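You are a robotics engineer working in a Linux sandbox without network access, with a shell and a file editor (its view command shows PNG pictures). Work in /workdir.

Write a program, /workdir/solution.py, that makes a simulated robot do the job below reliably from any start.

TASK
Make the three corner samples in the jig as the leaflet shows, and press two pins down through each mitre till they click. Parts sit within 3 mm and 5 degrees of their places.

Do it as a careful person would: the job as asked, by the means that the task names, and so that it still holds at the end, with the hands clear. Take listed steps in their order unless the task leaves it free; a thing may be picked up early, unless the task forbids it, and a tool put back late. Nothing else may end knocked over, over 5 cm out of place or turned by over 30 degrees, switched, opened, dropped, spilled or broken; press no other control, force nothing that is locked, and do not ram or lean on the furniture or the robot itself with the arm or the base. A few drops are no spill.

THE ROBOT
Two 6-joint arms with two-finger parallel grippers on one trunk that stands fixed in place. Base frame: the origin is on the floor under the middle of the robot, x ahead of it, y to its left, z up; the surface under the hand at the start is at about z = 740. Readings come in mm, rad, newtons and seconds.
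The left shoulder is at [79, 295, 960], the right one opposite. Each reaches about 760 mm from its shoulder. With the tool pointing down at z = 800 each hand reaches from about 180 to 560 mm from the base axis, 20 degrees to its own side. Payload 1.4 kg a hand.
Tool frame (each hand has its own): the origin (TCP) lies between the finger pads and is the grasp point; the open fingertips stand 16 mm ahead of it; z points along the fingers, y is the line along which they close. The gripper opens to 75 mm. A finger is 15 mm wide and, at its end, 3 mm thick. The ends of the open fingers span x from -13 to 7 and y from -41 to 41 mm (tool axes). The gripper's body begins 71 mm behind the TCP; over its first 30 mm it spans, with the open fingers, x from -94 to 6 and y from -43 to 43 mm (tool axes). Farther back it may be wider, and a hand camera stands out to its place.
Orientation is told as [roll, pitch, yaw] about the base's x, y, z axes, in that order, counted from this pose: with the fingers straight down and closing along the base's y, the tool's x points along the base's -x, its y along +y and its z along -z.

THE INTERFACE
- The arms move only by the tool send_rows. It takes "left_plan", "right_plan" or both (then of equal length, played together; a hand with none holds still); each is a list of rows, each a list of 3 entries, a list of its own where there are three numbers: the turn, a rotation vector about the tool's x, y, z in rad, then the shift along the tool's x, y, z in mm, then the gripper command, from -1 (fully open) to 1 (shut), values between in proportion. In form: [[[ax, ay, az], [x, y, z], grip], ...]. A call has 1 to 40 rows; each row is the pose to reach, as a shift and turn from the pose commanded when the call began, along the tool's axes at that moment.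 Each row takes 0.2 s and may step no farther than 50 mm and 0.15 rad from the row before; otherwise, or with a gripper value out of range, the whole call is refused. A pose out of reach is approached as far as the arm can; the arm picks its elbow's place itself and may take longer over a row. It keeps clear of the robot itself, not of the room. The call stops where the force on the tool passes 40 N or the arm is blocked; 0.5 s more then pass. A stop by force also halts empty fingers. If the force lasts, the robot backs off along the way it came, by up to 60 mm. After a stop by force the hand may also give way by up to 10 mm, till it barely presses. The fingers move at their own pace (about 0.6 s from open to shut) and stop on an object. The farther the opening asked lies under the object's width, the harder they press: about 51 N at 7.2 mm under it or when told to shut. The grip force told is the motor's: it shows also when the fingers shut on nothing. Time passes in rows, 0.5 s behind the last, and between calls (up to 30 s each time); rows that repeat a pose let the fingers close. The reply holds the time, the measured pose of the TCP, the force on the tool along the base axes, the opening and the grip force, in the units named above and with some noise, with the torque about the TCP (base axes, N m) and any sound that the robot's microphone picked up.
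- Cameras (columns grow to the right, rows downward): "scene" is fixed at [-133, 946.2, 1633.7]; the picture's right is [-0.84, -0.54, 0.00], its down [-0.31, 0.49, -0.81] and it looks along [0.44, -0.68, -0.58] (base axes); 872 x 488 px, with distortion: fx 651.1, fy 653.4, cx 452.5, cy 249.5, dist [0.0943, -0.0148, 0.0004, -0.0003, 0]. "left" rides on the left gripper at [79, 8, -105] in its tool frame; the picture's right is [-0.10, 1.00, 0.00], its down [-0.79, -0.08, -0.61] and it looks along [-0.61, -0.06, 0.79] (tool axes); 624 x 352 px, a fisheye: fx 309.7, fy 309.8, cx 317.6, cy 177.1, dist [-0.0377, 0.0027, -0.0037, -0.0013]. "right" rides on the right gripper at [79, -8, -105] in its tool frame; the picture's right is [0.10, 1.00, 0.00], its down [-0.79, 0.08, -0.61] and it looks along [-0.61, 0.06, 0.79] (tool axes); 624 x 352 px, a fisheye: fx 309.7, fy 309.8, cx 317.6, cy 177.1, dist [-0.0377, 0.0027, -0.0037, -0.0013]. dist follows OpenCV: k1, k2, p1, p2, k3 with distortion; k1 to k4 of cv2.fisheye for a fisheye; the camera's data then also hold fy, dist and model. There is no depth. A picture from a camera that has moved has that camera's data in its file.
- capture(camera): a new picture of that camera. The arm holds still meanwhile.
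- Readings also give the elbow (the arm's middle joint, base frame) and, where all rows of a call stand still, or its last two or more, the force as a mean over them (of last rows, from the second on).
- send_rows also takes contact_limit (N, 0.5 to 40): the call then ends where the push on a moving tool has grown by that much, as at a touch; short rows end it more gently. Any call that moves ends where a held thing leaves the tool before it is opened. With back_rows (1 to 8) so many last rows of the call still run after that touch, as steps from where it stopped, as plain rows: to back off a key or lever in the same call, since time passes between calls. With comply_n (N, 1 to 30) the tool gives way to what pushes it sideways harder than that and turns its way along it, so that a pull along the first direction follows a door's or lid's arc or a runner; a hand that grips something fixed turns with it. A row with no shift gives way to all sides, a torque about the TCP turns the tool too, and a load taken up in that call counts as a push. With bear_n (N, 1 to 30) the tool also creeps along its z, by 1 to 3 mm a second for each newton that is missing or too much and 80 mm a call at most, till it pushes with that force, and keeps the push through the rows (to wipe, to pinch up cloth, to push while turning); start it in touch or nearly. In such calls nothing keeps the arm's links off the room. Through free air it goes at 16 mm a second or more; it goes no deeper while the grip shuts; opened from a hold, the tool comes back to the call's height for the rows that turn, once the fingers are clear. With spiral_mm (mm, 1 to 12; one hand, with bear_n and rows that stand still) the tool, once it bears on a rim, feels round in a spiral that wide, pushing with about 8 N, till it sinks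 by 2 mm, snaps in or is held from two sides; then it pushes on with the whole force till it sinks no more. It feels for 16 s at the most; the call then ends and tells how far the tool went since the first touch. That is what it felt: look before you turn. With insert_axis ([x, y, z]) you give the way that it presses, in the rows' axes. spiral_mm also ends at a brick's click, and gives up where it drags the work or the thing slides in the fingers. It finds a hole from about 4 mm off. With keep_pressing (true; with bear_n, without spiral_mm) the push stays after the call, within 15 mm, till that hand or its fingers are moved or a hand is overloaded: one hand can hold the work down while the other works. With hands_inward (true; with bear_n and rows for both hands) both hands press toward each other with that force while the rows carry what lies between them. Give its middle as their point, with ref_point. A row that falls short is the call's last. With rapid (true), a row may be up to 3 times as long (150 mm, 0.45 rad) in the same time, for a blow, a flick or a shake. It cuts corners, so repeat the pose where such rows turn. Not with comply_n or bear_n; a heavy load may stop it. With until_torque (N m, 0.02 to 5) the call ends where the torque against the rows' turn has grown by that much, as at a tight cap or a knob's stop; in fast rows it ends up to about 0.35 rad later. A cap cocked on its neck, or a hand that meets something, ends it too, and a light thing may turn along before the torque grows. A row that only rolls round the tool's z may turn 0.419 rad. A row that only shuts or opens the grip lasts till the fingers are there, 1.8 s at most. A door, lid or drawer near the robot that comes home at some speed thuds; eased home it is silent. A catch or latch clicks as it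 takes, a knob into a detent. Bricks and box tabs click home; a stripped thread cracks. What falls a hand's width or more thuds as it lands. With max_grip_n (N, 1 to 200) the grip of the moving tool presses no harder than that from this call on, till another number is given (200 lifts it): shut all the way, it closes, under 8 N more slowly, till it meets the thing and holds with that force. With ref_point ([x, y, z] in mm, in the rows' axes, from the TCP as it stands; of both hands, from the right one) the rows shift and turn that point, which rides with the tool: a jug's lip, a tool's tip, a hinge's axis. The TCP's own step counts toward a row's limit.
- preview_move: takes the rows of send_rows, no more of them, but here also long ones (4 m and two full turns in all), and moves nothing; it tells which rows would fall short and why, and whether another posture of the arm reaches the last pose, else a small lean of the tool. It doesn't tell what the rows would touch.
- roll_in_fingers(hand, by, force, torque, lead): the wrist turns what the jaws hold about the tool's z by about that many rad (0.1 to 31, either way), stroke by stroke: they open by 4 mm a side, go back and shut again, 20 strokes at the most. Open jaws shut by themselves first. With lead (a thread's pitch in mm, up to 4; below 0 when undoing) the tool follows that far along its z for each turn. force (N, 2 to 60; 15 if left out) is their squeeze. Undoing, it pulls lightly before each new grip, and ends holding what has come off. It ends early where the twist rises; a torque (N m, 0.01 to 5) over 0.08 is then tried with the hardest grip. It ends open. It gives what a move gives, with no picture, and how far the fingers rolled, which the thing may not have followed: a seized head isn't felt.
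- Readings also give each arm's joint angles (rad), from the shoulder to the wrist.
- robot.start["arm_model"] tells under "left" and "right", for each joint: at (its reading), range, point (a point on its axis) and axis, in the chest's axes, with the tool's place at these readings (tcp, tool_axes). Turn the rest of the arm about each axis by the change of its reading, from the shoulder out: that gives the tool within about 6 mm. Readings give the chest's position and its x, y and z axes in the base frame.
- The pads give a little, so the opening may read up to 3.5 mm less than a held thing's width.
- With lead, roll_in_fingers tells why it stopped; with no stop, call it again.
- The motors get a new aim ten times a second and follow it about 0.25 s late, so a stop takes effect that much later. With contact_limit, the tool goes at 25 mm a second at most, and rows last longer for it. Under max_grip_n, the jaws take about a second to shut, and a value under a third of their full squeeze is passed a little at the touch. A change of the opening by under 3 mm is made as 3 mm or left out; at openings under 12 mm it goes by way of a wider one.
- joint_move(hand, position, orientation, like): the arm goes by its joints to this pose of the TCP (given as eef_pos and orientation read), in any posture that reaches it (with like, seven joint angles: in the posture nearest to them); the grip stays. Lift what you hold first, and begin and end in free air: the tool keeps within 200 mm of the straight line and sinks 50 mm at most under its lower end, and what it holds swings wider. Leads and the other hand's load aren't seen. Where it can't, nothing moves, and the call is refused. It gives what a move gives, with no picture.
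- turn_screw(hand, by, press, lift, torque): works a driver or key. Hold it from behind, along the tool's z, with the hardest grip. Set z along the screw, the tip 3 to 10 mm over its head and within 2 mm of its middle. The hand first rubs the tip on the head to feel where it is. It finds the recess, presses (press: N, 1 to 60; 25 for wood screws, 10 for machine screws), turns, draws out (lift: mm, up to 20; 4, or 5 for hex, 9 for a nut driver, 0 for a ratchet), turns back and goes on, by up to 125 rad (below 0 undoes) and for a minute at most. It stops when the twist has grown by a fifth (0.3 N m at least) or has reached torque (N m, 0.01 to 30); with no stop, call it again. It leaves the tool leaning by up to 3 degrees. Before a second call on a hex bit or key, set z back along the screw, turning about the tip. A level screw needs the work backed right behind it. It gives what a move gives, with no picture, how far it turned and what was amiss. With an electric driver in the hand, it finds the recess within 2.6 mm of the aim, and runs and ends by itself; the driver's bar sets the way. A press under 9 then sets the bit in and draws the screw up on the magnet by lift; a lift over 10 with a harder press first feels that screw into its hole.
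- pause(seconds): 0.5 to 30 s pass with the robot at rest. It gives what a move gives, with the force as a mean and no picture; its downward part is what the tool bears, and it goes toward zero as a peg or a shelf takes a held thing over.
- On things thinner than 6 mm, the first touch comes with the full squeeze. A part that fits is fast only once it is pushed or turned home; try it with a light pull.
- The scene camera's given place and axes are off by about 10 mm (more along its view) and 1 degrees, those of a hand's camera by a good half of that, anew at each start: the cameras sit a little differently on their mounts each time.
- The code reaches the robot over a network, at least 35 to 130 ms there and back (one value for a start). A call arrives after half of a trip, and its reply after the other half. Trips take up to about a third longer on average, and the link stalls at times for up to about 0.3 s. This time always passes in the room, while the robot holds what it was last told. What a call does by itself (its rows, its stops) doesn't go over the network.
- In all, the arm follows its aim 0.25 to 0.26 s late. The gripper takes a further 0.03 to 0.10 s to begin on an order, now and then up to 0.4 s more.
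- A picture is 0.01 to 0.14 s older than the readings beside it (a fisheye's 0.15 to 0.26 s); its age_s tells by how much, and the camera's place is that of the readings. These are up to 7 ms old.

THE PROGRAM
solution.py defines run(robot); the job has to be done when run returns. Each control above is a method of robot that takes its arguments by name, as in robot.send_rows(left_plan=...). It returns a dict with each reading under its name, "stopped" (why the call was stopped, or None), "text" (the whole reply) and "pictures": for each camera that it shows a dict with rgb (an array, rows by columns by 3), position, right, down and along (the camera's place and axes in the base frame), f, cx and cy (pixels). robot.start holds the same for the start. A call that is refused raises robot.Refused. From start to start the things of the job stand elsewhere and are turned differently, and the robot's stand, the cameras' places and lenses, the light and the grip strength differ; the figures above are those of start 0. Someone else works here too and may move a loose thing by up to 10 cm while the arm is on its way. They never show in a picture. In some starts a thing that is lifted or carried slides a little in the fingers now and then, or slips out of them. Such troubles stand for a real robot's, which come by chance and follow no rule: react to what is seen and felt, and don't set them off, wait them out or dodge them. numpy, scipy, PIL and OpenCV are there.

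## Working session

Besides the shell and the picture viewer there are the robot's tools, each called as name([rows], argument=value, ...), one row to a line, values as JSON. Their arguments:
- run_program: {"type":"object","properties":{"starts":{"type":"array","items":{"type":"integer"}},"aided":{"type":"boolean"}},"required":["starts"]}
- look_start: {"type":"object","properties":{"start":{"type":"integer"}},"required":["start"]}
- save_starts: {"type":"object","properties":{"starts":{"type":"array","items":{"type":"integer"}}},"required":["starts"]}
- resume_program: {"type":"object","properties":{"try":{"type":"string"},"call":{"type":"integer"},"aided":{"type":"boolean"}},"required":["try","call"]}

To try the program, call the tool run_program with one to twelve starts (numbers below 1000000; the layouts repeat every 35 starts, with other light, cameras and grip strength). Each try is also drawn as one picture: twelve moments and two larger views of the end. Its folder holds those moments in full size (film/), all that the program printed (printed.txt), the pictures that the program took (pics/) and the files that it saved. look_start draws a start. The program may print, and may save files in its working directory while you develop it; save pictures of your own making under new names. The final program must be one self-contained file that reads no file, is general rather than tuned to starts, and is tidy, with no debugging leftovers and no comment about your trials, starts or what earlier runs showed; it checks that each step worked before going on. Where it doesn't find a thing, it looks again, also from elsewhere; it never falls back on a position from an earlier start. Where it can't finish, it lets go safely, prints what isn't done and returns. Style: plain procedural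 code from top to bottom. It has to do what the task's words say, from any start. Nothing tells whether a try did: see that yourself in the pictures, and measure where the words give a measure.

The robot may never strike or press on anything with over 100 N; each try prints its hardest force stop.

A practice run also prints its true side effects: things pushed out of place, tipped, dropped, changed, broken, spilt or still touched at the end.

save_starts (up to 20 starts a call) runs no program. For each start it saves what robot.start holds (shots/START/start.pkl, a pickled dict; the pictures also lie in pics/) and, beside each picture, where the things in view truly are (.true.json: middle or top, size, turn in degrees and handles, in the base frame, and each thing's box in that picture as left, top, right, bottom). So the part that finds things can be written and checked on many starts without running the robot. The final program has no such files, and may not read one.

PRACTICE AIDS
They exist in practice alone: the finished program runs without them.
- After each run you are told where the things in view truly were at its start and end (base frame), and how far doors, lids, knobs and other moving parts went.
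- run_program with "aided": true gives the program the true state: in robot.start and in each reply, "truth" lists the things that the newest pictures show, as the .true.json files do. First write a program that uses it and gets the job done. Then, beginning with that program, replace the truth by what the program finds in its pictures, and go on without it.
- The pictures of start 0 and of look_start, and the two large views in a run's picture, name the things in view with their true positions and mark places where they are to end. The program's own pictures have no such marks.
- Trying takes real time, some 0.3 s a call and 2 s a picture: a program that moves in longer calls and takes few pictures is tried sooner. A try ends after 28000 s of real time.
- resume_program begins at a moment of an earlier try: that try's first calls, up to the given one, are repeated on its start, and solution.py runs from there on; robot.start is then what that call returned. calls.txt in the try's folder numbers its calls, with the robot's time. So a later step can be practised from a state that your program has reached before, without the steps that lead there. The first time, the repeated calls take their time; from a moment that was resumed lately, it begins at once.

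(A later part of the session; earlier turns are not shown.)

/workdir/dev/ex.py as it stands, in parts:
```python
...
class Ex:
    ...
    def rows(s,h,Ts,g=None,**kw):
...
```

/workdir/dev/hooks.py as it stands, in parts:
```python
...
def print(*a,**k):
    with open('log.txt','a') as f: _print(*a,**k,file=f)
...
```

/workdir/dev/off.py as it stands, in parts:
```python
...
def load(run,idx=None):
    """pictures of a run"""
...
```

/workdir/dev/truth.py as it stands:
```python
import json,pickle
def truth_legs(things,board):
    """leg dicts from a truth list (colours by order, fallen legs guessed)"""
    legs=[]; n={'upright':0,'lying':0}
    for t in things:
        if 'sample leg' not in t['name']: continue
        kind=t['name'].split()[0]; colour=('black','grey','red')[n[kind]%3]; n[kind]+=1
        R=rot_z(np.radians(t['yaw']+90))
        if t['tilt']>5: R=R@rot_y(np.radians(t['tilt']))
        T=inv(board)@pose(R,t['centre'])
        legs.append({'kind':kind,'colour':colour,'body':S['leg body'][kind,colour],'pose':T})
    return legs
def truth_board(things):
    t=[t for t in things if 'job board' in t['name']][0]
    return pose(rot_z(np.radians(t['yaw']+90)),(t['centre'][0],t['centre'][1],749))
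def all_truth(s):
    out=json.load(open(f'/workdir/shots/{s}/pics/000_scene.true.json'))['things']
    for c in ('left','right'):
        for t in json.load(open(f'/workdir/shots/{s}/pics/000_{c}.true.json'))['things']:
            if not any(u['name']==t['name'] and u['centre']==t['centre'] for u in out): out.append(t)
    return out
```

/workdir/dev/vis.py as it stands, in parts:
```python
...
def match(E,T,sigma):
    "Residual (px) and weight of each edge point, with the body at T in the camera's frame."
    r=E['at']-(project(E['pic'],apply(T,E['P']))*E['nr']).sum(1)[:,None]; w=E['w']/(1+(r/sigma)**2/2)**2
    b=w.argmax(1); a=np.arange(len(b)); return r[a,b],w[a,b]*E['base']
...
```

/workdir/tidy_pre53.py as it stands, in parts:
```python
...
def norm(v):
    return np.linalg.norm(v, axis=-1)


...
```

View /workdir/runs/054_start2009/film.png

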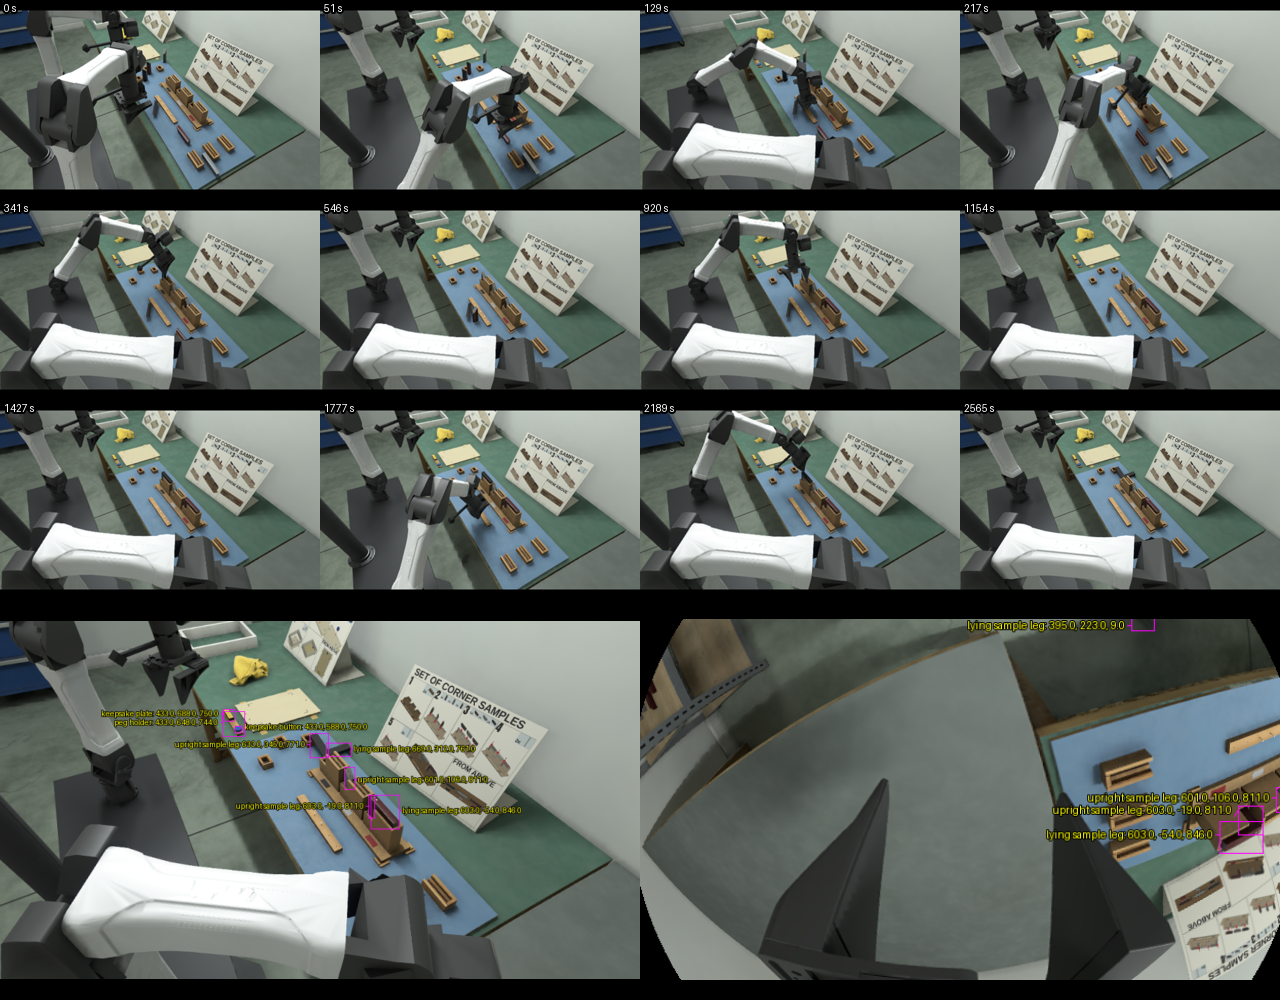

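```bash
cd /workdir; ls runs/054_start2009/pics | sed -n 6,12p; cat runs/054_start2009/pics/060_*.json | cut -c1-600; cat > sheet.py <<'E'
import sys,glob,cv2,numpy as np
run,a,b,step=sys.argv[1],int(sys.argv[2]),int(sys.argv[3]),int(sys.argv[4]) if len(sys.argv)>4 else 1
cols=int(sys.argv[5]) if len(sys.argv)>5 else 5
ts=[l.split()[1] for l in open(f'runs/{run}/calls.txt') if l.strip().endswith('capture')]
fs=[f for f in sorted(glob.glob(f'runs/{run}/pics/*.png')) if not f.split('/')[-1].startswith('000')]
ims=[]; w=1500//cols; h=w*352//624
for k in range(a,min(b,len(fs)),step):
    im=cv2.resize(cv2.imread(fs[k]),(w,h),interpolation=cv2.INTER_AREA); cv2.putText(im,'%d %s %s'%(k,fs[k].split('_')[-1][0],ts[k]),(3,14),0,0.5,(0,255,255),1); ims.append(im)
while len(ims)%cols: ims.append(ims[0]*0)
cv2.imwrite('tmp/sheet.png',np.vstack([np.hstack(ims[i:i+cols]) for i in range(0,len(ims),cols)])); print(len(fs),len(ts))
E
grep capture runs/054_start2009/calls.txt | awk '{printf "%d:%d ", NR-1, $2}' | cut -c1-3000; python sheet.py 054_start2009 55 125 2
```

```text
000_scene.png
006_left.json
006_left.png
010_left.json
010_left.png
013_left.json
013_left.png
0:9 1:14 2:18 3:25 4:30 5:35 6:47 7:52 8:56 9:62 10:66 11:74 12:102 13:158 14:158 15:167 16:169 17:175 18:180 19:187 20:204 21:206 22:213 23:218 24:220 25:228 26:233 27:238 28:252 29:254 30:259 31:266 32:273 33:279 34:281 35:286 36:292 37:294 38:304 39:308 40:313 41:321 42:323 43:331 44:336 45:338 46:345 47:349 48:354 49:367 50:383 51:397 52:402 53:410 54:440 55:442 56:449 57:456 58:463 59:481 60:486 61:500 62:505 63:524 64:526 65:554 66:568 67:582 68:586 69:606 70:608 71:616 72:623 73:629 74:634 75:636 76:641 77:650 78:657 79:672 80:674 81:680 82:683 83:686 84:705 85:713 86:721 87:723 88:728 89:735 90:742 91:759 92:764 93:778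 94:786 95:830 96:832 97:841 98:866 99:881 100:894 101:908 102:921 103:934 104:962 105:991 106:995 107:1006 108:1038 109:1043 110:1051 111:1058 112:1086 113:1100 114:1107 115:1110 116:1147 117:1161 118:1168 119:1178 120:1213 121:1228 122:1239 123:1250 124:1263 125:1265 126:1271 127:1280 128:1283 129:1305 130:1310 131:1327 132:1342 133:1356 134:1369 135:1398 136:1411 137:1421 138:1434 139:1470 140:1483 141:1494 142:1504 143:1541 144:1554 145:1566 146:1570 147:1608 148:1621 149:1626 150:1636 151:1674 152:1680 153:1685 154:1697 155:1733 156:1740 157:1747 158:1755 159:1762 160:1767 161:1774 162:1777 163:1784 164:1785 165:1792 166:1797 167:1802 168:1805 169:1806 170:1808 171:1810 172:1810 173:1832 174:1847 175:1852 176:1858 177:1863 178:1869 179:1883 180:1900 181:1904 182:1909 183:1911 184:1914 185:1919 186:1928 187:1935 188:1937 189:1938 190:1940 191:1942 192:1943 193:1949 194:1956 195:1962 196:1967 197:1972 198:1975 199:1977 200:1979 201:1981 202:1981 203:1989 204:1994 205:1999 206:2001 207:2003 208:2003 209:2004 210:2006 211:2007 212:2008 213:2010 214:2011 215:2015 216:2017 217:2019 218:2022 219:2032 220:2037 221:2039 222:2041 223:2044 224:2064 225:2071 226:2076 227:2083 228:2090 229:2095 230:2097 231:2100 232:2101 233:2102 234:2113 235:2116 236:2122 237:2124 238:2130 239:2135 240:2140 241:2145 242:2150 243:2155 244:2157 245:2158 246:2160 247:2160 248:2168 249:2173 250:2177 251:2178 252:2181 253:2182 254:2183 255:2184 256:2185 257:2187 258:2188 259:2189 260:2191 261:2192 262:2195 263:2197 264:2200 265:2202 266:2211 267:2214 268:2216 269:2218 270:2220 271:2222 272:2224 273:2244 274:2246 275:2246 276:2254 277:2261 278:2265 279:2267 280:2269 281:2269 282:2277 283:2283 284:2289 285:2294 286:2299 287:2303 288:2305 289:2305 290:2307 291:2309 292:2310 293:2311 294:2313 295:2315 296:2315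 297:2317 298:2318 299:2322 300:2325 301:2327 302:2337 303:2342 304:2344 305:2346 306:2348 307:2351 308:2372 309:2374 310:2374 311:2380 312:2388 313:2393 314:2398 315:2400 316:2400 317:2402 318:2403 319:2405 320:2406 321:2407 322:2409 323:2410 324:2413 325:2425 326:2440 327:2455 328:2462 329:2466 330:2482 331:2495 332:2506 333:2508 334:2515 335:2525 336:2541 337:2545 
338 338cat: 'runs/054_start2009/pics/060_*.json': No such file or directory
```

View /workdir/tmp/sheet.png

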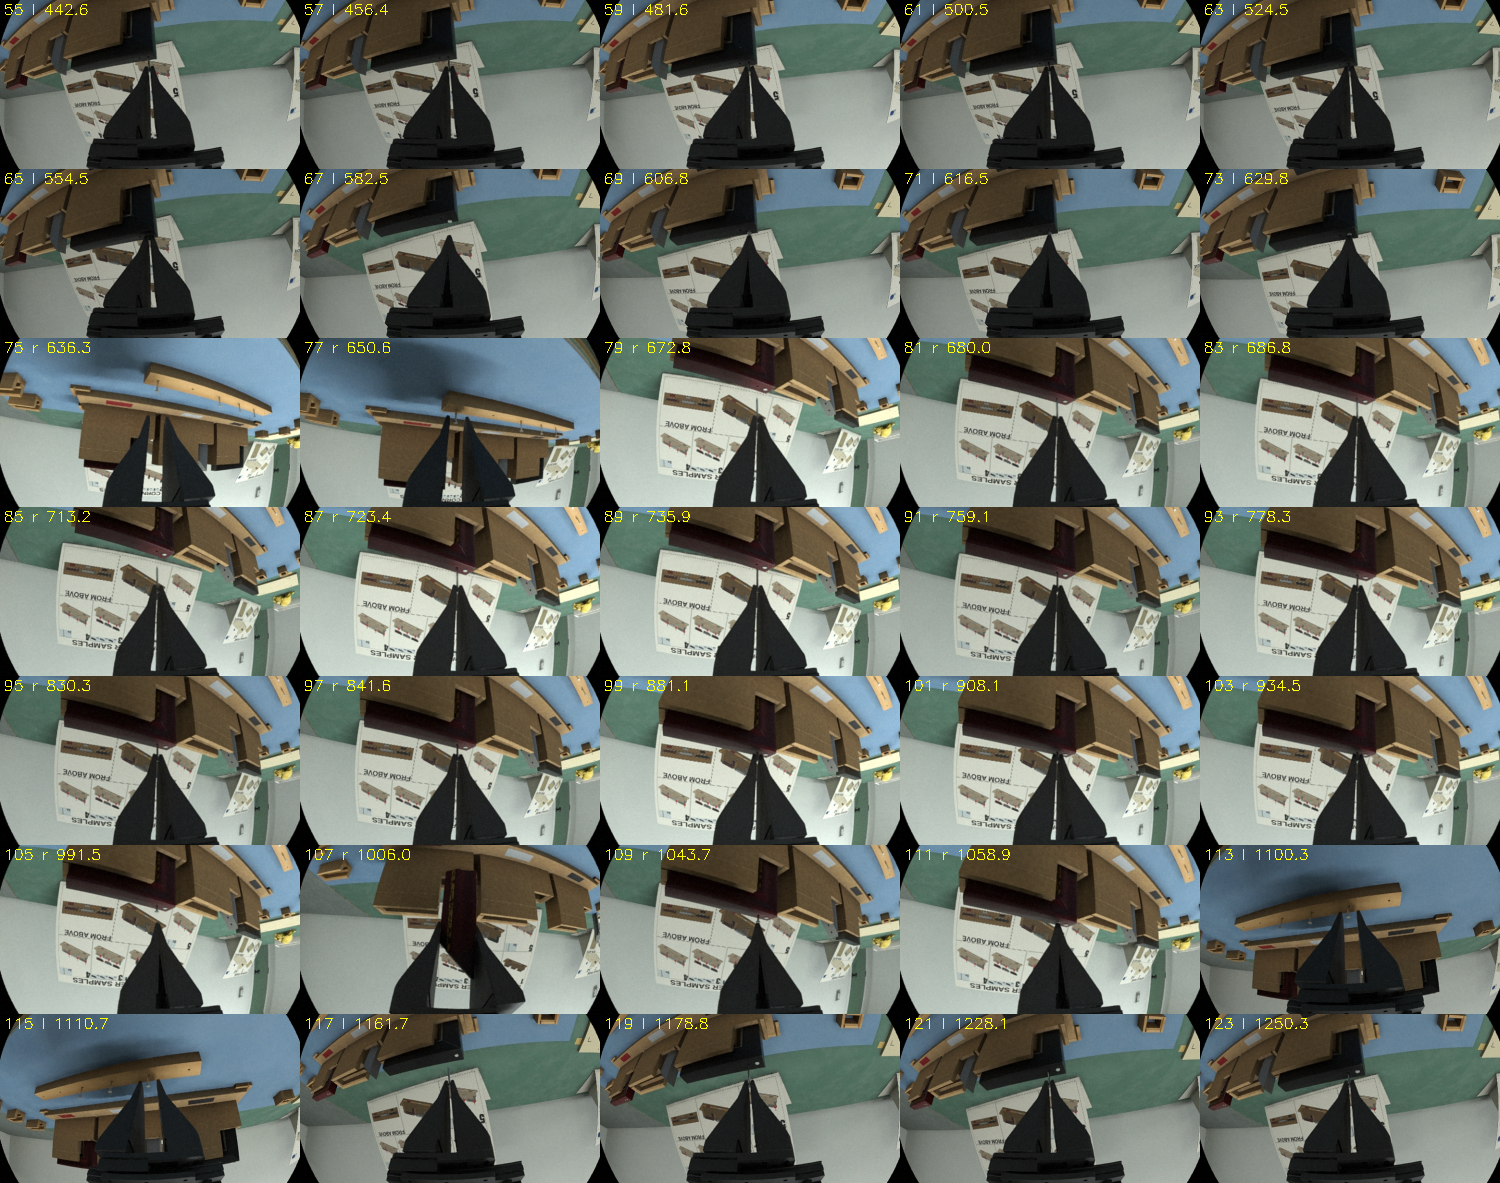

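```bash
cd /workdir; sed -i "s|sorted(glob.glob(f'runs/{run}/pics/\*.png'))|sorted(glob.glob(f'runs/{run}/pics/*.png'),key=lambda f:int(f.split('/')[-1].split('_')[0]))|" sheet.py; python sheet.py 054_start2009 80 115 1
```

```text
338 338
```

View /workdir/tmp/sheet.png

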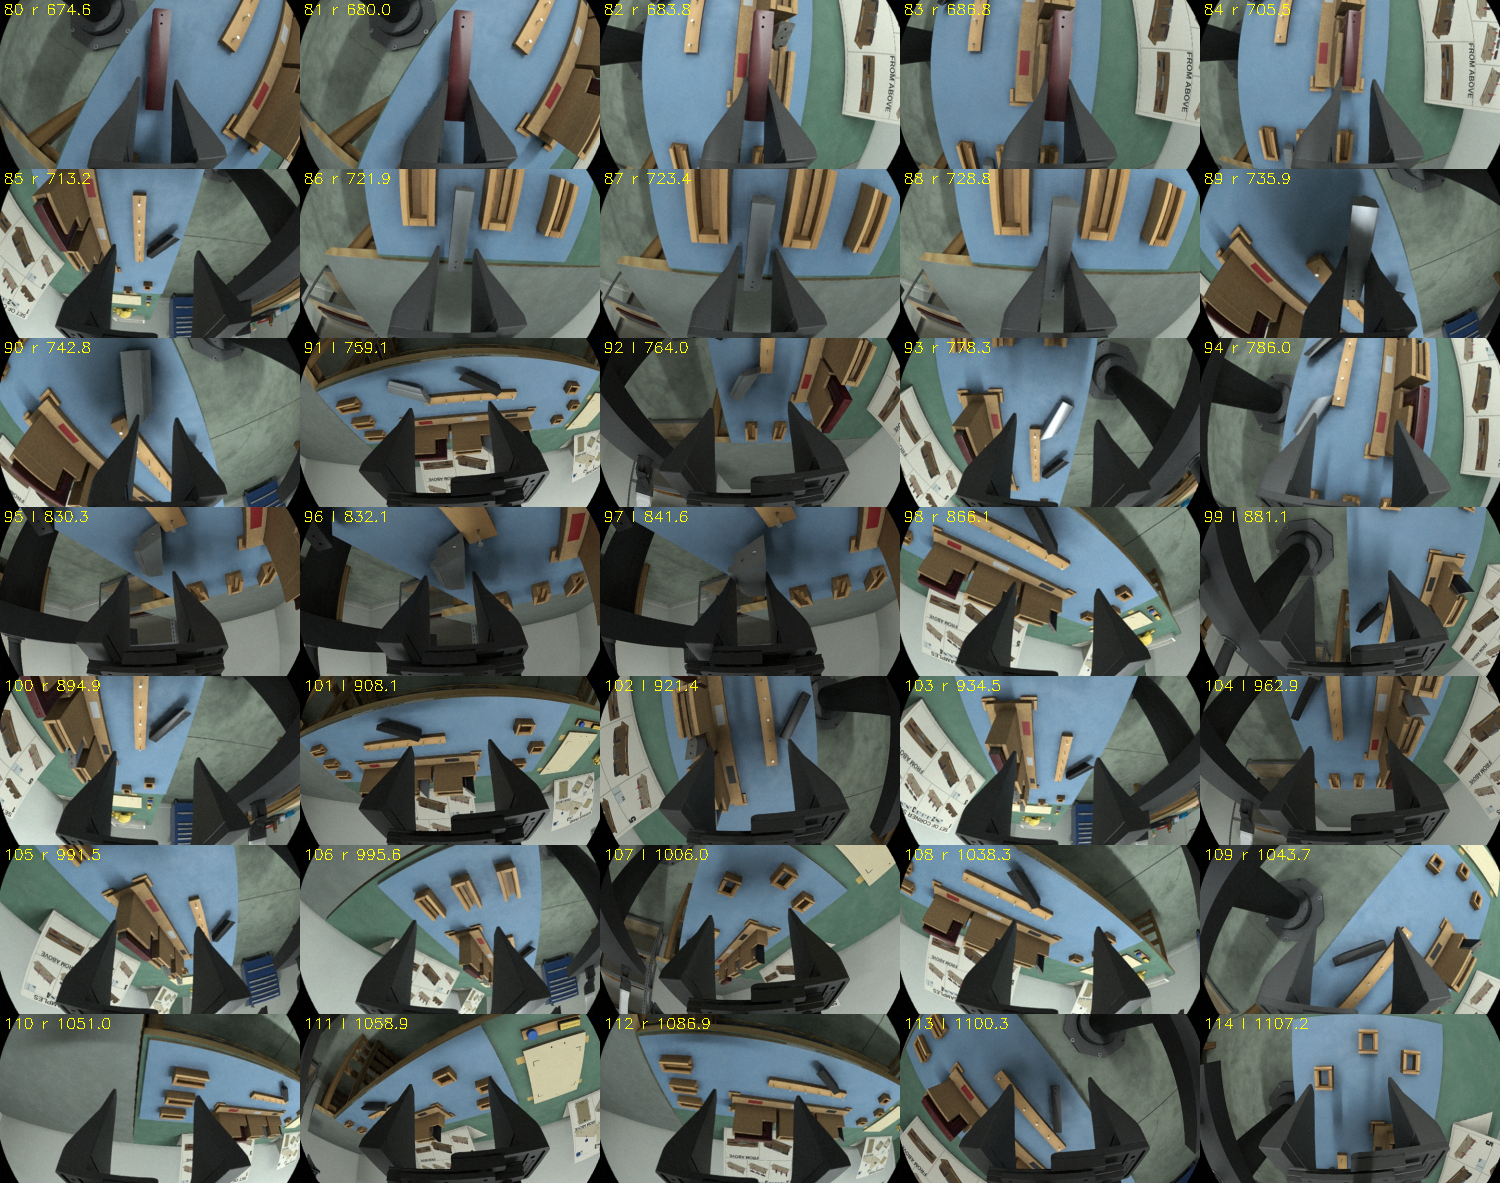

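```bash
cd /workdir; python sheet.py 054_start2009 89 98 1 3; awk '$2>728 && $2<868' runs/054_start2009/calls.txt | awk '{printf "%s:%s ", $2, substr($4,1,4)}'
```

```text
338 338
728.7:send 728.8:capt 735.0:send 735.9:join 735.9:capt 737.2:send 738.5:send 739.3:send 740.9:send 742.7:send 742.8:capt 744.7:send 751.1:send 752.0:join 758.2:send 759.0:join 759.1:capt 763.1:send 763.9:join 764.0:capt 771.0:send 771.8:join 777.3:send 778.2:join 778.3:capt 785.1:send 785.9:join 786.0:capt 820.5:send 821.3:join 829.4:send 830.2:join 830.3:capt 832.0:send 832.1:capt 833.2:send 834.5:send 835.3:send 836.1:send 836.9:send 837.7:send 838.5:send 840.1:send 841.5:send 841.6:capt 850.1:send 850.9:join 855.8:send 856.7:join 865.2:send 866.0:join 866.1:capt 
```

View /workdir/tmp/sheet.png

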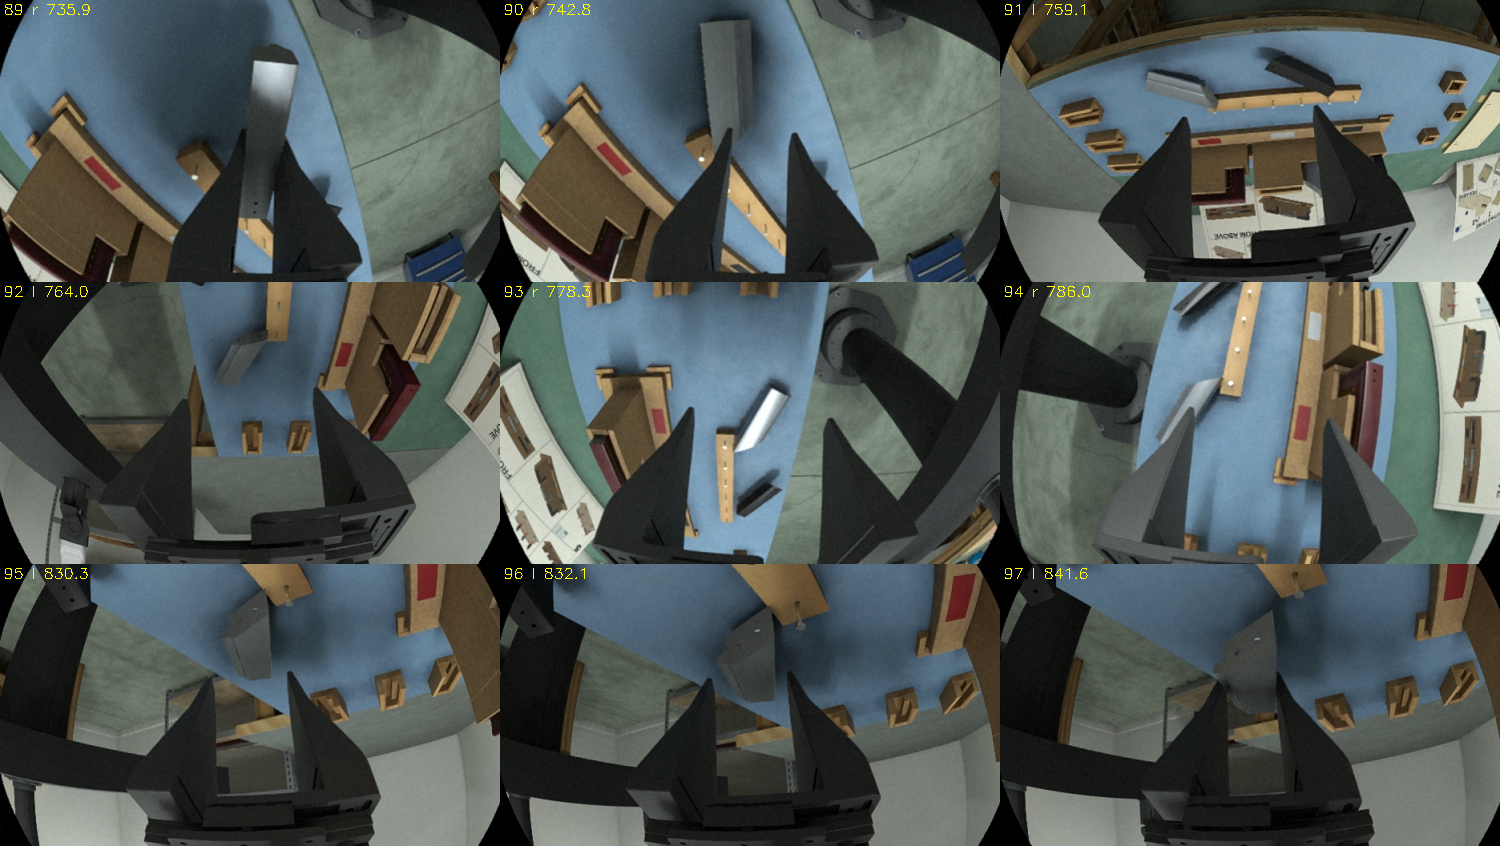

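```bash
cd /workdir; cat > sheet2.py <<'E'
import sys,glob,cv2,numpy as np
run=sys.argv[1]; ks=eval(sys.argv[2]); x0,y0,x1,y1=map(int,sys.argv[3].split(',')); cols=int(sys.argv[4])
fs=[f for f in sorted(glob.glob(f'runs/{run}/pics/*.png'),key=lambda f:int(f.split('/')[-1].split('_')[0])) if not f.split('/')[-1].startswith('000')]
ims=[]; w=1500//cols; h=w*(y1-y0)//(x1-x0)
for k in ks:
    im=cv2.resize(cv2.imread(fs[k])[y0:y1,x0:x1],(w,h),interpolation=cv2.INTER_CUBIC); im=(255*(im/255.)**0.55).astype(np.uint8); cv2.putText(im,'%d'%k,(3,14),0,0.5,(0,255,255),1); ims.append(im)
while len(ims)%cols: ims.append(ims[0]*0)
cv2.imwrite('tmp/sheet.png',np.vstack([np.hstack(ims[i:i+cols]) for i in range(0,len(ims),cols)]))
E
python sheet2.py 054_start2009 "[288,292,296,300,301,302,303,304,305,306,307,308,310,311,314,316,318,320,322,323,324,325,326,327]" 220,40,420,200 8
```

```text
(no output)
```

View /workdir/tmp/sheet.png

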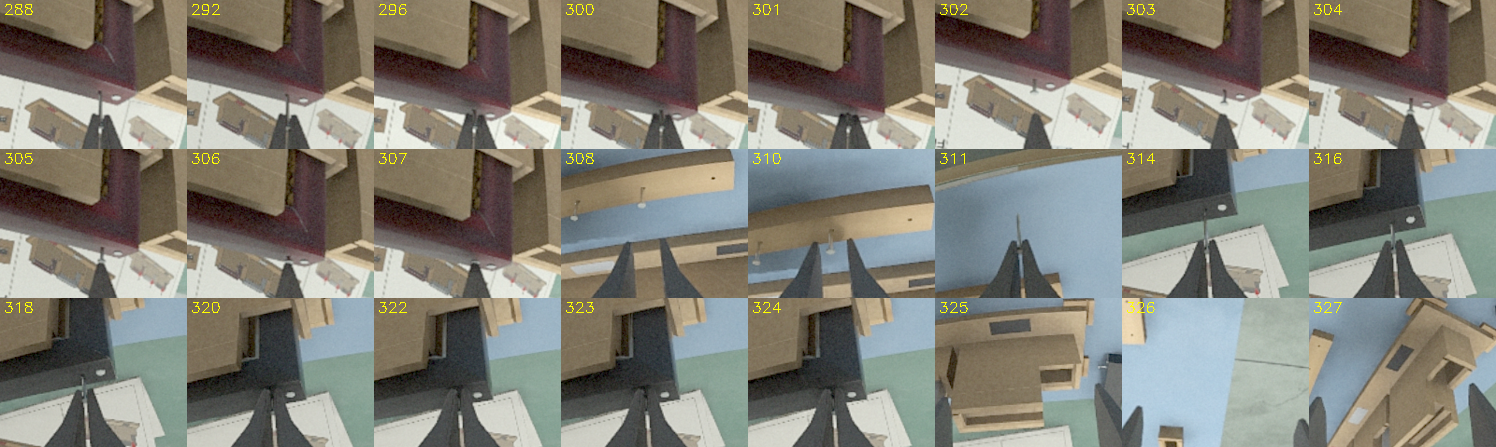

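```bash
cd /workdir; ./lg 053_start506 190 | grep -n -A7 "^lying black" | head -12; ./lg 053_start506 150 | grep -E "^(upright|lying|draw)" | cut -c1-60; grep capture runs/054_start2011/calls.txt | awk '{printf "%d:%d ", NR-1, $2}' | cut -c1-900; python sheet.py 054_start2011 70 100 1 6
```

```text
75:lying black t 522 right n2 c10.5 w18 skew2.7 from [150. -331. 29.] [0.25 -0.11 -0.96] to [-99. -23. 29.] [-0.11 0.13 -0.99] rest
76- leg 73 0.02 90 [1.1 0.1 0. 0.1 0.2 -49.6]
77- found 1 77 missing []
78- odd 47 [('r', (29.8), (-0.1), (0.58), 26), ('r', (29.8), (-0.2), (0.57), 16), ('r', (29.8), (-2.4), (0.59), 24), ('r', (29.8), (-0.3), (0.57), 14), ('r', (29.8), (-0.3), (0.67), 20), ('r', 
79:lying black t 587 right n3 c25.2 w30 skew10.9 from [223. -339. 16.] [0.46 -0.04 -0.89] to [-127. -168. 26.] [0. -0. -1.] rest
80- leg 78 0.47 140 [-1.4 1.1 -0.5 8. 15.3 3.1]
81- leg 79 0.52 131 [1.4 -0.3 -0.3 -8.3 8.2 -4.3]
82- gap 0.0 [3.9 0.7 6. 3.8 -25.4 1.8]
83- found 1 83 missing []
84- odd 35 [('r', (29.8), (-0.1), (0.53), 22), ('r', (29.8), (-0.0), (0.53), 17), ('r', (29.8), (-2.8), (0.57), 18), ('r', (29.8), (-0.3), (0.52), 11), ('r', (29.8), (-0.3), (0.53), 17), ('r', 
85:lying black t 662 right n3 c26.6 w30 skew12.1 from [228. -391. 15.] [0.52 0.21 -0.83] to [-90. -204. 26.] [-0.28 0.22 -0.94] rest
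86- leg 84 0.54 93 [-1.8 0.5 -0.5 7.4 19.5 9.1]
upright red t 108 left n1 c5.8 w30 skew0.0 from [98. 392. 67
upright grey t 188 left n2 c8.2 w18 skew0.0 from [11. 278. 6
upright grey t 225 left n1 c5.1 w30 skew0.0 from [-124. 3. 7
upright black t 264 left n1 c5.1 w30 skew0.0 from [-166. 233
draw 0.8757094865391477 left [-59.7 -0.5 19.5] [0. 0. -1.]
lying red t 360 left n2 c8.0 w18 skew0.0 from [-134. 98. 28.
lying red t 384 right n1 c5.0 w18 skew0.0 from [-130. -49. 3
lying grey t 446 right n2 c9.1 w18 skew0.0 from [25. -281. 2
lying grey t 475 left n1 c5.2 w18 skew0.0 from [-134. -148. 
lying black t 522 right n2 c10.5 w18 skew2.7 from [150. -331
lying black t 587 right n3 c25.2 w30 skew10.9 from [223. -33
lying black t 662 right n3 c26.6 w30 skew12.1 from [228. -39
lying black t 756 left n2 c10.4 w18 skew0.0 from [-127. -180
lying black t 798 left n1 c6.2 w18 skew0.0 from [-120. 221. 
0:8 1:13 2:19 3:23 4:30 5:36 6:47 7:52 8:58 9:62 10:67 11:72 12:92 13:94 14:100 15:110 16:112 17:116 18:121 19:137 20:151 21:153 22:159 23:165 24:172 25:177 26:179 27:185 28:189 29:191 30:200 31:204 32:209 33:215 34:217 35:222 36:226 37:228 38:236 39:241 40:245 41:254 42:309 43:309 44:314 45:316 46:321 47:325 48:332 49:349 50:351 51:357 52:366 53:368 54:389 55:396 56:403 57:405 58:411 59:415 60:422 61:437 62:439 63:444 64:449 65:451 66:459 67:466 68:489 69:499 70:512 71:525 72:539 73:569 74:572 75:595 76:609 77:621 78:634 79:663 80:665 81:665 82:672 83:681 84:685 85:688 86:690 87:690 88:692 89:694 90:695 91:696 92:698 93:699 94:700 95:703 96:705 97:707 98:716 99:718 100:722 101:724 102:726 103:728 104:750 105:751 106:756 107:763 108:772 109:775 110:777 111:779 112:779 113:781 114:782 115:784 116:785 117:786 118:788 119:789 120:794 121:796 122:798 123:807 124:809 125:812 126:813 127:815 1
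189 189
```

View /workdir/tmp/sheet.png

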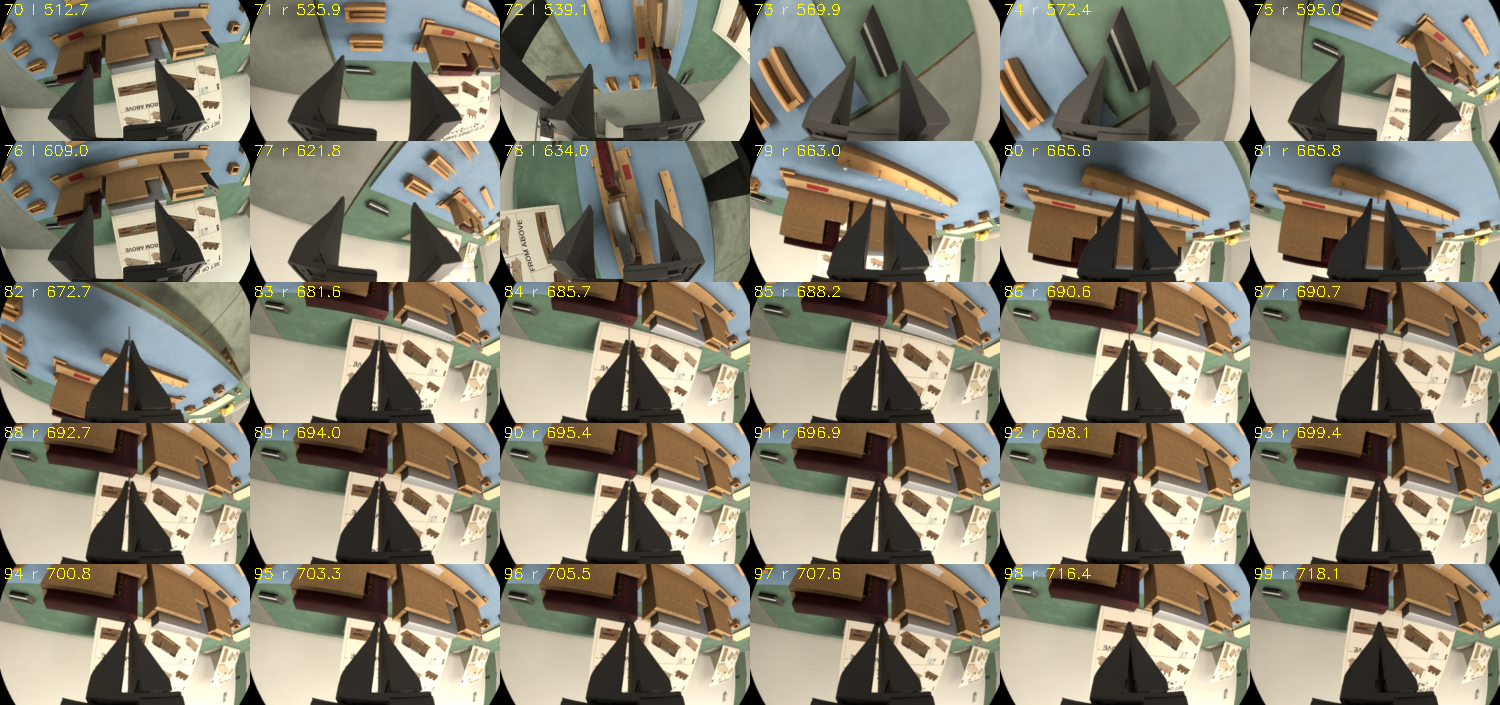

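```bash
cd /workdir; cat > t154.py <<'E'
exec(open('/workdir/dev/off.py').read())
import re
for run in sorted(glob.glob('runs/053*')):
    L=open(run+'/log.txt').read().split('\n'); n0=None; last=12
    for l in L:
        m=re.match(r'\s+(leg|sits|rests|grasp) (\d+)',l)
        if m: last=int(m[2])
        if l.startswith('draw'): n0=last; break
    if n0 is None: continue
    def legs(rng):
        out=[]
        for n in rng:
            try: th=pickle.load(open(f'{run}/c{n:03d}.pkl','rb'))['truth'] or []
            except FileNotFoundError: continue
            for t in th:
                if 'sample leg' in t['name'] and t['centre'][2]<805 and not any(norm(np.array(t['centre'])-o['centre'])<12 for o in out): out.append(t)
        return out
    a=legs(range(n0,2,-1)); b=legs(range(n0+2,n0+45))
    print(run[5:],n0)
    for t in a:
        if 'lying' not in t['name']: continue
        u=min(b,key=lambda u:norm(np.array(u['centre'])-t['centre']+(30,0,0)))
        print('   ',np.round(t['centre']).astype(int),t['tilt'],'->',np.round(np.array(u['centre'])-t['centre']).astype(int),u['tilt'])
E
python t154.py; grep -c "LOST" runs/053*/log.txt runs/04[5-7]*/log.txt | grep -v ":0"; grep "pull" runs/053_start506/log.txt | sed -E 's/ +/ /g' | awk '{printf "%s/%.0f ", $2, $3}'
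```

```text
053_start493 67
    [ 399 -464  764] 0 -> [-59  -5  -6] 90
    [ 374 -330  787] 0 -> [ -33 -140   -6] 90
    [ 376 -330  764] 0 -> [ -36 -139   -6] 90
    [ 525 -373  786] 0 -> [-184  -97   -5] 90
    [ 527 -373  764] 0 -> [-187  -96   -6] 90
053_start494 12
    [ 674 -303  764] 0 -> [0 0 0] 0
    [393 124 764] 0 -> [-16  -3   0] 0
    [ 680 -184  764] 0 -> [0 0 0] 0
053_start496 55
    [ 390 -160  764] 0 -> [-28   1   0] 0
    [436  47 764] 0 -> [-43   1  -6] 90
    [368 -80 789] 0 -> [ -5 -78  -2] 2
    [367 -81 764] 0 -> [ -5 -78   0] 0
053_start501 12
    [ 695 -407  764] 0 -> [-51 -12  -6] 90
    [ 408 -239  764] 0 -> [-13  -3  -6] 90
    [406 -97 764] 0 -> [-36  -1   0] 0
053_start503 109
runs/053_start501/log.txt:1
runs/053_start506/log.txt:2
runs/046_start362/log.txt:1
runs/046_start383/log.txt:1
runs/046_start385/log.txt:1
runs/046_start396/log.txt:4
runs/046_start398/log.txt:1
4.0/3 4.0/3 5.5/3 7.0/4 8.5/5 10.0/6 11.5/15 10.5/27 9.5/31 9.5/32 11.0/33 12.5/46 Traceback (most recent call last):
  File "/workdir/t154.py", line 22, in <module>
    u=min(b,key=lambda u:norm(np.array(u['centre'])-t['centre']+(30,0,0)))
ValueError: min() iterable argument is empty
```

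```bash
cd /workdir; cat > t155.py <<'E'
import glob,re
X={380:[15,19,23,25,28,32],430:[2,5,17,24,26,27,30],480:[0,1,7,8,9,10,21,22,33],530:[3,4,6,11,13,16,18,20,29,31,34],580:[12,14]}
X={l:x for x,ls in X.items() for l in ls}; rows=[]
for f in sorted(glob.glob('runs/0[3-5]*/log.txt')):
    s=int(f.split('start')[1].split('/')[0]); t=open(f).read()
    if X[s%35]<530 or 'lying black' not in t: continue
    L=t.split('\n'); d=next((i for i,l in enumerate(L) if l.startswith('draw')),None)
    nd=None if d is None else sum(l.startswith(('lying','upright')) for l in L[:d])
    tilts=re.findall(r'down tilt (\d+)',t)
    rows.append((s%35,f[5:17],nd,len(re.findall(r'^upright',t,re.M)),len(re.findall(r'^lying',t,re.M)),t.count(' odd '),t.count('  LOST'),','.join(tilts),re.findall(r'seated \[(.*?)\]',open(f.replace('log','printed')).read())))
for r in sorted(rows): print(*[str(x).replace(', ','') for x in r])
E
python t155.py
```

```text
3 033_start178 None 7 3 0 0 8,6,6,6,6,6,6 ['111111']
3 038_start213 None 10 4 0 0 8,8,8,8,8,6,6,6 ['111111']
3 044_start353 None 6 3 0 0 8,8,8,6 ['111111']
3 046_start353 None 6 4 0 0 8,8,8,6 ['111111']
3 053_start493 8 6 6 0 0 8,8,6 ['111111']
4 033_start179 None 13 8 0 0 8,8,6,8 ['111101']
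4 046_start389 None 6 4 1 0 8,8,8,8,8,8 ['111111']
4 053_start494 0 4 4 1 0 6,6,6,6,8 ['111111']
6 033_start181 None 5 5 0 0 8,6,6 ['111111']
6 053_start496 6 5 5 0 0 8,8,6,6,6 ['111111']
11 033_start186 None 5 4 0 0 11,6,6 ['111111']
11 046_start396 None 4 5 1 0 8,8,8,8,8,8 ['111111']
11 053_start501 0 4 8 0 0 6,6,6,0 ['111111']
12 040_start257 0 6 9 2 0 24,11,11,8 ['101101']
12 044_start362 0 4 10 2 0 20,8,11,8 ['111111']
12 046_start362 0 4 11 2 0 20,8,8,8 ['111111']
13 033_start188 None 6 9 0 0 14,14,8,8,17,11,11 ['111111']
13 046_start398 None 6 6 0 0 11,11,8,8,8,8,8,8,8,14 ['111111']
13 053_start503 14 7 7 0 0 11,8,8,8,8,8 ['111111']
14 040_start259 0 5 7 0 0 14,8,8,8 ['111101']
14 044_start364 0 5 7 0 0 11,8,8,8,8 ['111111']
14 046_start364 0 5 7 0 0 11,8 ['111101']
16 033_start191 None 4 7 0 1 6,6,6,6,6,6,8,8,8,8 ['111111']
16 044_start366 None 4 7 1 0 8,8,6,8 ['111111']
16 046_start366 None 4 7 1 0 8,8,6,8 ['111111']
16 053_start506 4 4 9 3 1 0,0,0,0,0,0 ['111111']
18 033_start193 None 5 5 0 0 14,14,11,11,11,11,11,11,11,11,11,11,11,11 ['011011']
18 053_start508 0 5 12 1 0 0,0,6,8 ['111111']
20 040_start265 None 5 7 1 1 6,6,6,8,8,8 ['111111']
20 053_start510 0 4 5 0 0 0,0,0,0,0,0,0 ['111111']
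29 038_start204 None 4 5 0 0 14,14,14,6,6,8,8 ['111111']
29 053_start519 0 4 7 1 0 6,6,0,0,0 ['111111']
31 038_start206 None 20 3 2 0 8,8,6 ['011011']
31 040_start276 None 7 8 3 0 14,8,8,8,8,8 ['111111']
31 053_start521 6 6 7 2 0 6,6,6,6,6,0,0,0 ['111111']
34 038_start209 None 6 4 0 0 8,8,6 ['111111']
34 053_start524 0 4 4 0 0 0,6,0 ['111111']
```

```bash
cd /workdir; for f in runs/0[3-5]*/log.txt; do grep -H -B3 -A3 "left the tool" $f | grep -E "STOP|LOST|^.*(lying|upright) |grasp" | sed -E 's/ +/ /g; s/\(right hand\)|\(left hand\)//g; s/the held thing left the tool.*measured one/LEFT/; s/runs.//; s/.log.txt//; s/np.float64//g' | cut -c1-130; done | head -90
```

```text
033_start183- grasp 55 0.41 70 [-1.2 -0. 0.8 3.6 -7. -1.7]
033_start183: STOP left stopped in row 17 : LEFT [-47.67 170.7 210.44]
033_start183: LOST 0.0 stopped in row 17 : LEFT
033_start183-lying red t 412 left n2 c11.6 w30 skew0.0 from [-146. 99. 20.] [ 0.01 0.5 -0.87] to [-130. -54. 51.] [ 0.75 -0.43 -0.
033_start186: STOP right stopped in row 1 : LEFT [ 55.81 -83.46 153.53]
033_start188: STOP right stopped in row 17 : LEFT [-94.48 52.21 72.2 ]
033_start188- PIN LOST stops so far: 5
033_start190- grasp 48 0.30 107 [ -0.2 -0.2 1.4 1.4 1.3 -13.4]
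033_start190: STOP right stopped in row 40 : LEFT [-114.01 55.61 82.99]
033_start190: LOST 0.0 stopped in row 40 : LEFT
033_start190-lying red t 427 left n3 c13.1 w18 skew0.0 from [-115. 75. 24.] [-0. -0. -1.] to [-120. 60. 24.] [-0. -0. -1.] rest
033_start191- grasp 61 0.50 58 [-0.3 0.1 -1.1 -0.5 0.3 -2.5]
033_start191: STOP right stopped in row 15 : LEFT [-139.94 -85.41 60.32]
033_start191: LOST 0.0 stopped in row 15 : LEFT
033_start191-lying grey t 441 left n1 c5.9 w18 skew0.0 from [-122. -60. 34.] [ 0.29 0.41 -0.87] to [ 57. 6. 122.] [ 0.08 -0.5 -0.8
033_start191: STOP left stopped in row 1 : LEFT [ 58.52 44.35 129.93]
033_start191: STOP left stopped in row 1 : LEFT [ 60.5 36.58 152.2 ]
035_start23- grasp 128 0.49 57 [ -0.2 0.1 0.8 1.2 -11.9 8.2]
035_start23: STOP right stopped in row 6 : LEFT [ 18.3 -96.73 181.13]
035_start23- LOST 0.0 
035_start23- STOP left None left hand out of reach, approached as far as the arm can: row 1 (row 1: the arm would meet the robot's
035_start23- grasp 150 0.58 75 [ -0.7 -0.2 0.4 4.9 -4.3 -11.1]
035_start23: STOP left stopped in row 3 : LEFT [-123.15 160.27 128.6 ]
035_start23- LOST 0.0 
035_start28- grasp 131 0.42 51 [ 0.3 0.2 -0.5 0.4 -7.5 4.1]
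035_start28: STOP left stopped in row 10 : LEFT [ 40.81 248.87 257.72]
035_start28- LOST 0.0 
035_start30: STOP right stopped in row 4 : LEFT [ 45.75 151.36 141.03]
035_start30: LOST 0.0 stopped in row 4 : LEFT
036_start28: STOP right stopped in row 5 : LEFT [-122.17 -58.95 61.97]
036_start28: STOP left stopped in row 3 : LEFT [ -62.65 -163.59 58.38]
036_start32: STOP right stopped in row 3 : LEFT [-146.2 -361.76 64.05]
036_start32: STOP right stopped in row 4 : LEFT [ 32.03 -370.28 143. ]
038_start202- grasp 62 0.70 76 [-0.3 -0. -0.2 -2.4 -4.6 2.1]
038_start202: STOP left stopped in row 8 : LEFT [-100.38 141.75 128.47]
038_start202- LOST 0.0 
038_start202-lying red t 544 left n2 c11.6 w30 skew0.0 from [-109. 136. 20.] [-0.13 -0.48 -0.87] to [ 39. 240. 66.] [ 0.87 -0. -0.
038_start204: STOP right stopped in row 4 : LEFT [ 50.04 -87.11 138.94]
038_start204- PIN LOST 
038_start204: STOP left stopped in row 4 : LEFT [ 61.71 34.46 146.94]
038_start204- PIN LOST 
038_start207- grasp 39 0.37 90 [ 1.5 -0.1 1.1 4.4 46.8 -1.6]
038_start207: STOP left stopped in row 9 : LEFT [-21.19 142.62 132.69]
038_start207- LOST 0.0 
038_start207-upright grey t 359 left n1 c3.7 w18 skew0.0 from [-43. 172. 71.] [-0. -0.17 -0.98] to [ 60. 38. 108.] [ 0. -0.17 -0.9
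038_start207: STOP right stopped in row 6 : LEFT [-56.27 -73.91 101.21]
038_start207- PIN LOST 
038_start207: STOP left stopped in row 6 : LEFT [-60.51 59.55 59.01]
038_start212-upright black t 208 right n2 c15.7 w30 skew5.2 from [190. 102. 13.] [ 0.37 0.54 -0.76] to [-130. 36. 22.] [ 0.25 0.59
038_start212: STOP right stopped in row 3 : LEFT [198.53 107.68 34.17]
038_start213: STOP right stopped in row 7 : LEFT [ -6.77 -94.59 150.23]
038_start213- PIN LOST 
040_start265- grasp 38 0.30 52 [ -0. -0.1 1.1 -0.1 -12.2 -1.8]
040_start265: STOP left stopped in row 17 : LEFT [-128.27 123.5 116.68]
040_start265- LOST 0.0 
040_start265-upright black t 314 left n1 c5.3 w30 skew0.0 from [-132. 118. 70.] [ 0.25 0.43 -0.87] to [ 53. 160. 112.] [ 0.5 0. -0
041_start303: STOP right stopped in row 5 : LEFT [ 1.22 -72.84 37.3 ]
041_start303: STOP right stopped in row 11 : LEFT [-26.05 -96.38 42.87]
042_start318: STOP left stopped in row 3 : LEFT [-42.32 100.82 18.39]
042_start323: STOP left stopped in row 4 : LEFT [-54.88 100.47 32.1 ]
042_start338: STOP right stopped in row 3 : LEFT [-75.12 -96.66 27.02]
042_start338- STOP right None right hand out of reach, approached as far as the arm can: row 1 (row 1: the arm would meet the robo
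042_start338: STOP right stopped in row 5 : LEFT [-45.24 12.68 35.66]
042_start338: STOP right stopped in row 3 : LEFT [-40.31 17.72 18.54]
042_start338- STOP right None right hand out of reach, approached as far as the arm can: row 1 (row 1: the arm would meet the robo
042_start338: STOP right stopped in row 2 : LEFT [-48.62 11.92 46.23]
042_start339: STOP left stopped in row 3 : LEFT [-51.26 23.6 28.36]
042_start339: STOP left stopped in row 3 : LEFT [-50.05 19.61 43.98]
042_start339: STOP left stopped in row 3 : LEFT [-42.09 18.3 19.05]
042_start339: STOP left stopped in row 3 : LEFT [-49.7 23.93 24.58]
044_start352: STOP right stopped in row 4 : LEFT [193.64 107.69 41.85]
044_start352: LOST 0.0 stopped in row 4 : LEFT
044_start352- grasp 71 0.39 71 [ 5.7 0.1 -3.8 0.9 -4.1 2.1]
044_start352: STOP right stopped in row 4 : LEFT [ 177.63 -337.55 87.18]
044_start352- LOST 0.0 
044_start364: STOP left stopped in row 10 : LEFT [ 31.82 128.8 158.75]
044_start364- PIN LOST [ 35.31 128.47 147.63] 
045_start352: STOP left stopped in row 7 : LEFT [-149.48 102.37 137.11]
045_start362: STOP left stopped in row 3 : LEFT [-21.05 24.82 42.35]
046_start362: STOP left stopped in row 4 : LEFT [ 53.03 45.87 140.52]
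046_start362- PIN LOST [ 57.62 43.73 130.02] 
046_start396: STOP right stopped in row 6 : LEFT [-125.27 -90.22 74.4 ]
046_start396- PIN LOST [-128.43 -90.89 63.55] 
053_start501: STOP jump right stopped : LEFT
053_start501- PIN LOST [ 59.32 -82.88 142.18] 
053_start506- grasp 86 0.33 91 [ 12.7 0.4 -11.3 3.7 203.4 15. ]
053_start506: STOP jump right stopped : LEFT
053_start506: LOST 1.8 stopped : LEFT
053_start506- STOP right stopped in row 2 : the force on the tool passed its limit at 40 N (the readings are from after the stop);
053_start506-lying black t 756 left n2 c10.4 w18 skew0.0 from [-127. -180. 20.] [ 0.61 -0.46 -0.64] to [-120. 245. 58.] [ 0. -0.64
```

```bash
cd /workdir; cat > t156.py <<'E'
import glob,re
for f in sorted(glob.glob('runs/053*/log.txt')+glob.glob('runs/04[4-7]*/log.txt')):
    L=open(f).read().split('\n'); out=[]; cur=None
    for l in L:
        if l.startswith('lying') and l.endswith('rest'): cur=l
        elif l.startswith(('lying','upright')): cur=None
        elif cur and l.strip().startswith('open'):
            m=re.search(r'true \[([^\]]*)\] y(-?\d+) t(\d+)',l)
            if m: z=int(m[1].split()[2]); op=(z+96,int(m[3]))
            else: op=None
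        elif cur and l.strip().startswith('rests'):
            w=l.split(); out.append('%s:%s'%(op and '%d/%d'%op,w[2]))
    if out: print(f[5:17],*out)
E
python t156.py
```

```text
044_start351 14/0:0.65
044_start352 8/90:0.76 49/90:0.64
044_start357 14/0:0.63
044_start360 14/0:0.80 14/0:0.54
044_start362 8/90:0.52 49/90:0.58 8/90:0.74 49/90:0.56
044_start364 49/90:0.39 49/90:0.39
044_start365 14/180:0.41 49/90:0.43
044_start366 14/0:0.74 14/0:0.78 14/13:0.16 49/90:0.72
044_start369 49/90:0.70
044_start376 49/90:0.33 49/90:0.49 49/90:0.36
044_start383 14/14:0.04 49/90:0.55
046_start357 14/0:0.50
046_start362 8/90:0.54 49/90:0.58 14/1:0.50 8/90:0.65 49/90:0.53
046_start364 49/90:0.37
046_start366 14/0:0.76 14/0:0.80 14/13:0.17 49/90:0.79
046_start383 14/0:0.58
046_start385 14/0:0.54 14/0:0.76
046_start389 14/0:0.36
046_start393 49/90:0.33 49/90:0.37 14/0:0.71
046_start396 14/1:0.52
046_start398 8/90:0.68 49/90:0.54
053_start491 14/1:0.69
053_start493 49/90:0.68 49/90:0.46
053_start494 14/0:0.37
053_start496 49/90:0.37
053_start501 49/90:0.46 8/90:0.65 49/90:0.74
053_start503 8/90:0.49 49/90:0.63 14/0:0.47
053_start506 14/0:0.69 14/0:0.76 49/90:0.56
053_start508 49/90:0.34 14/0:0.66 49/90:0.26 49/90:0.53 49/90:0.47
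053_start510 14/14:0.13 49/90:0.76
053_start519 49/90:0.36 49/90:0.38
053_start521 8/90:0.51 49/90:0.66 14/1:0.59 14/0:0.63
053_start524 49/90:0.59
```

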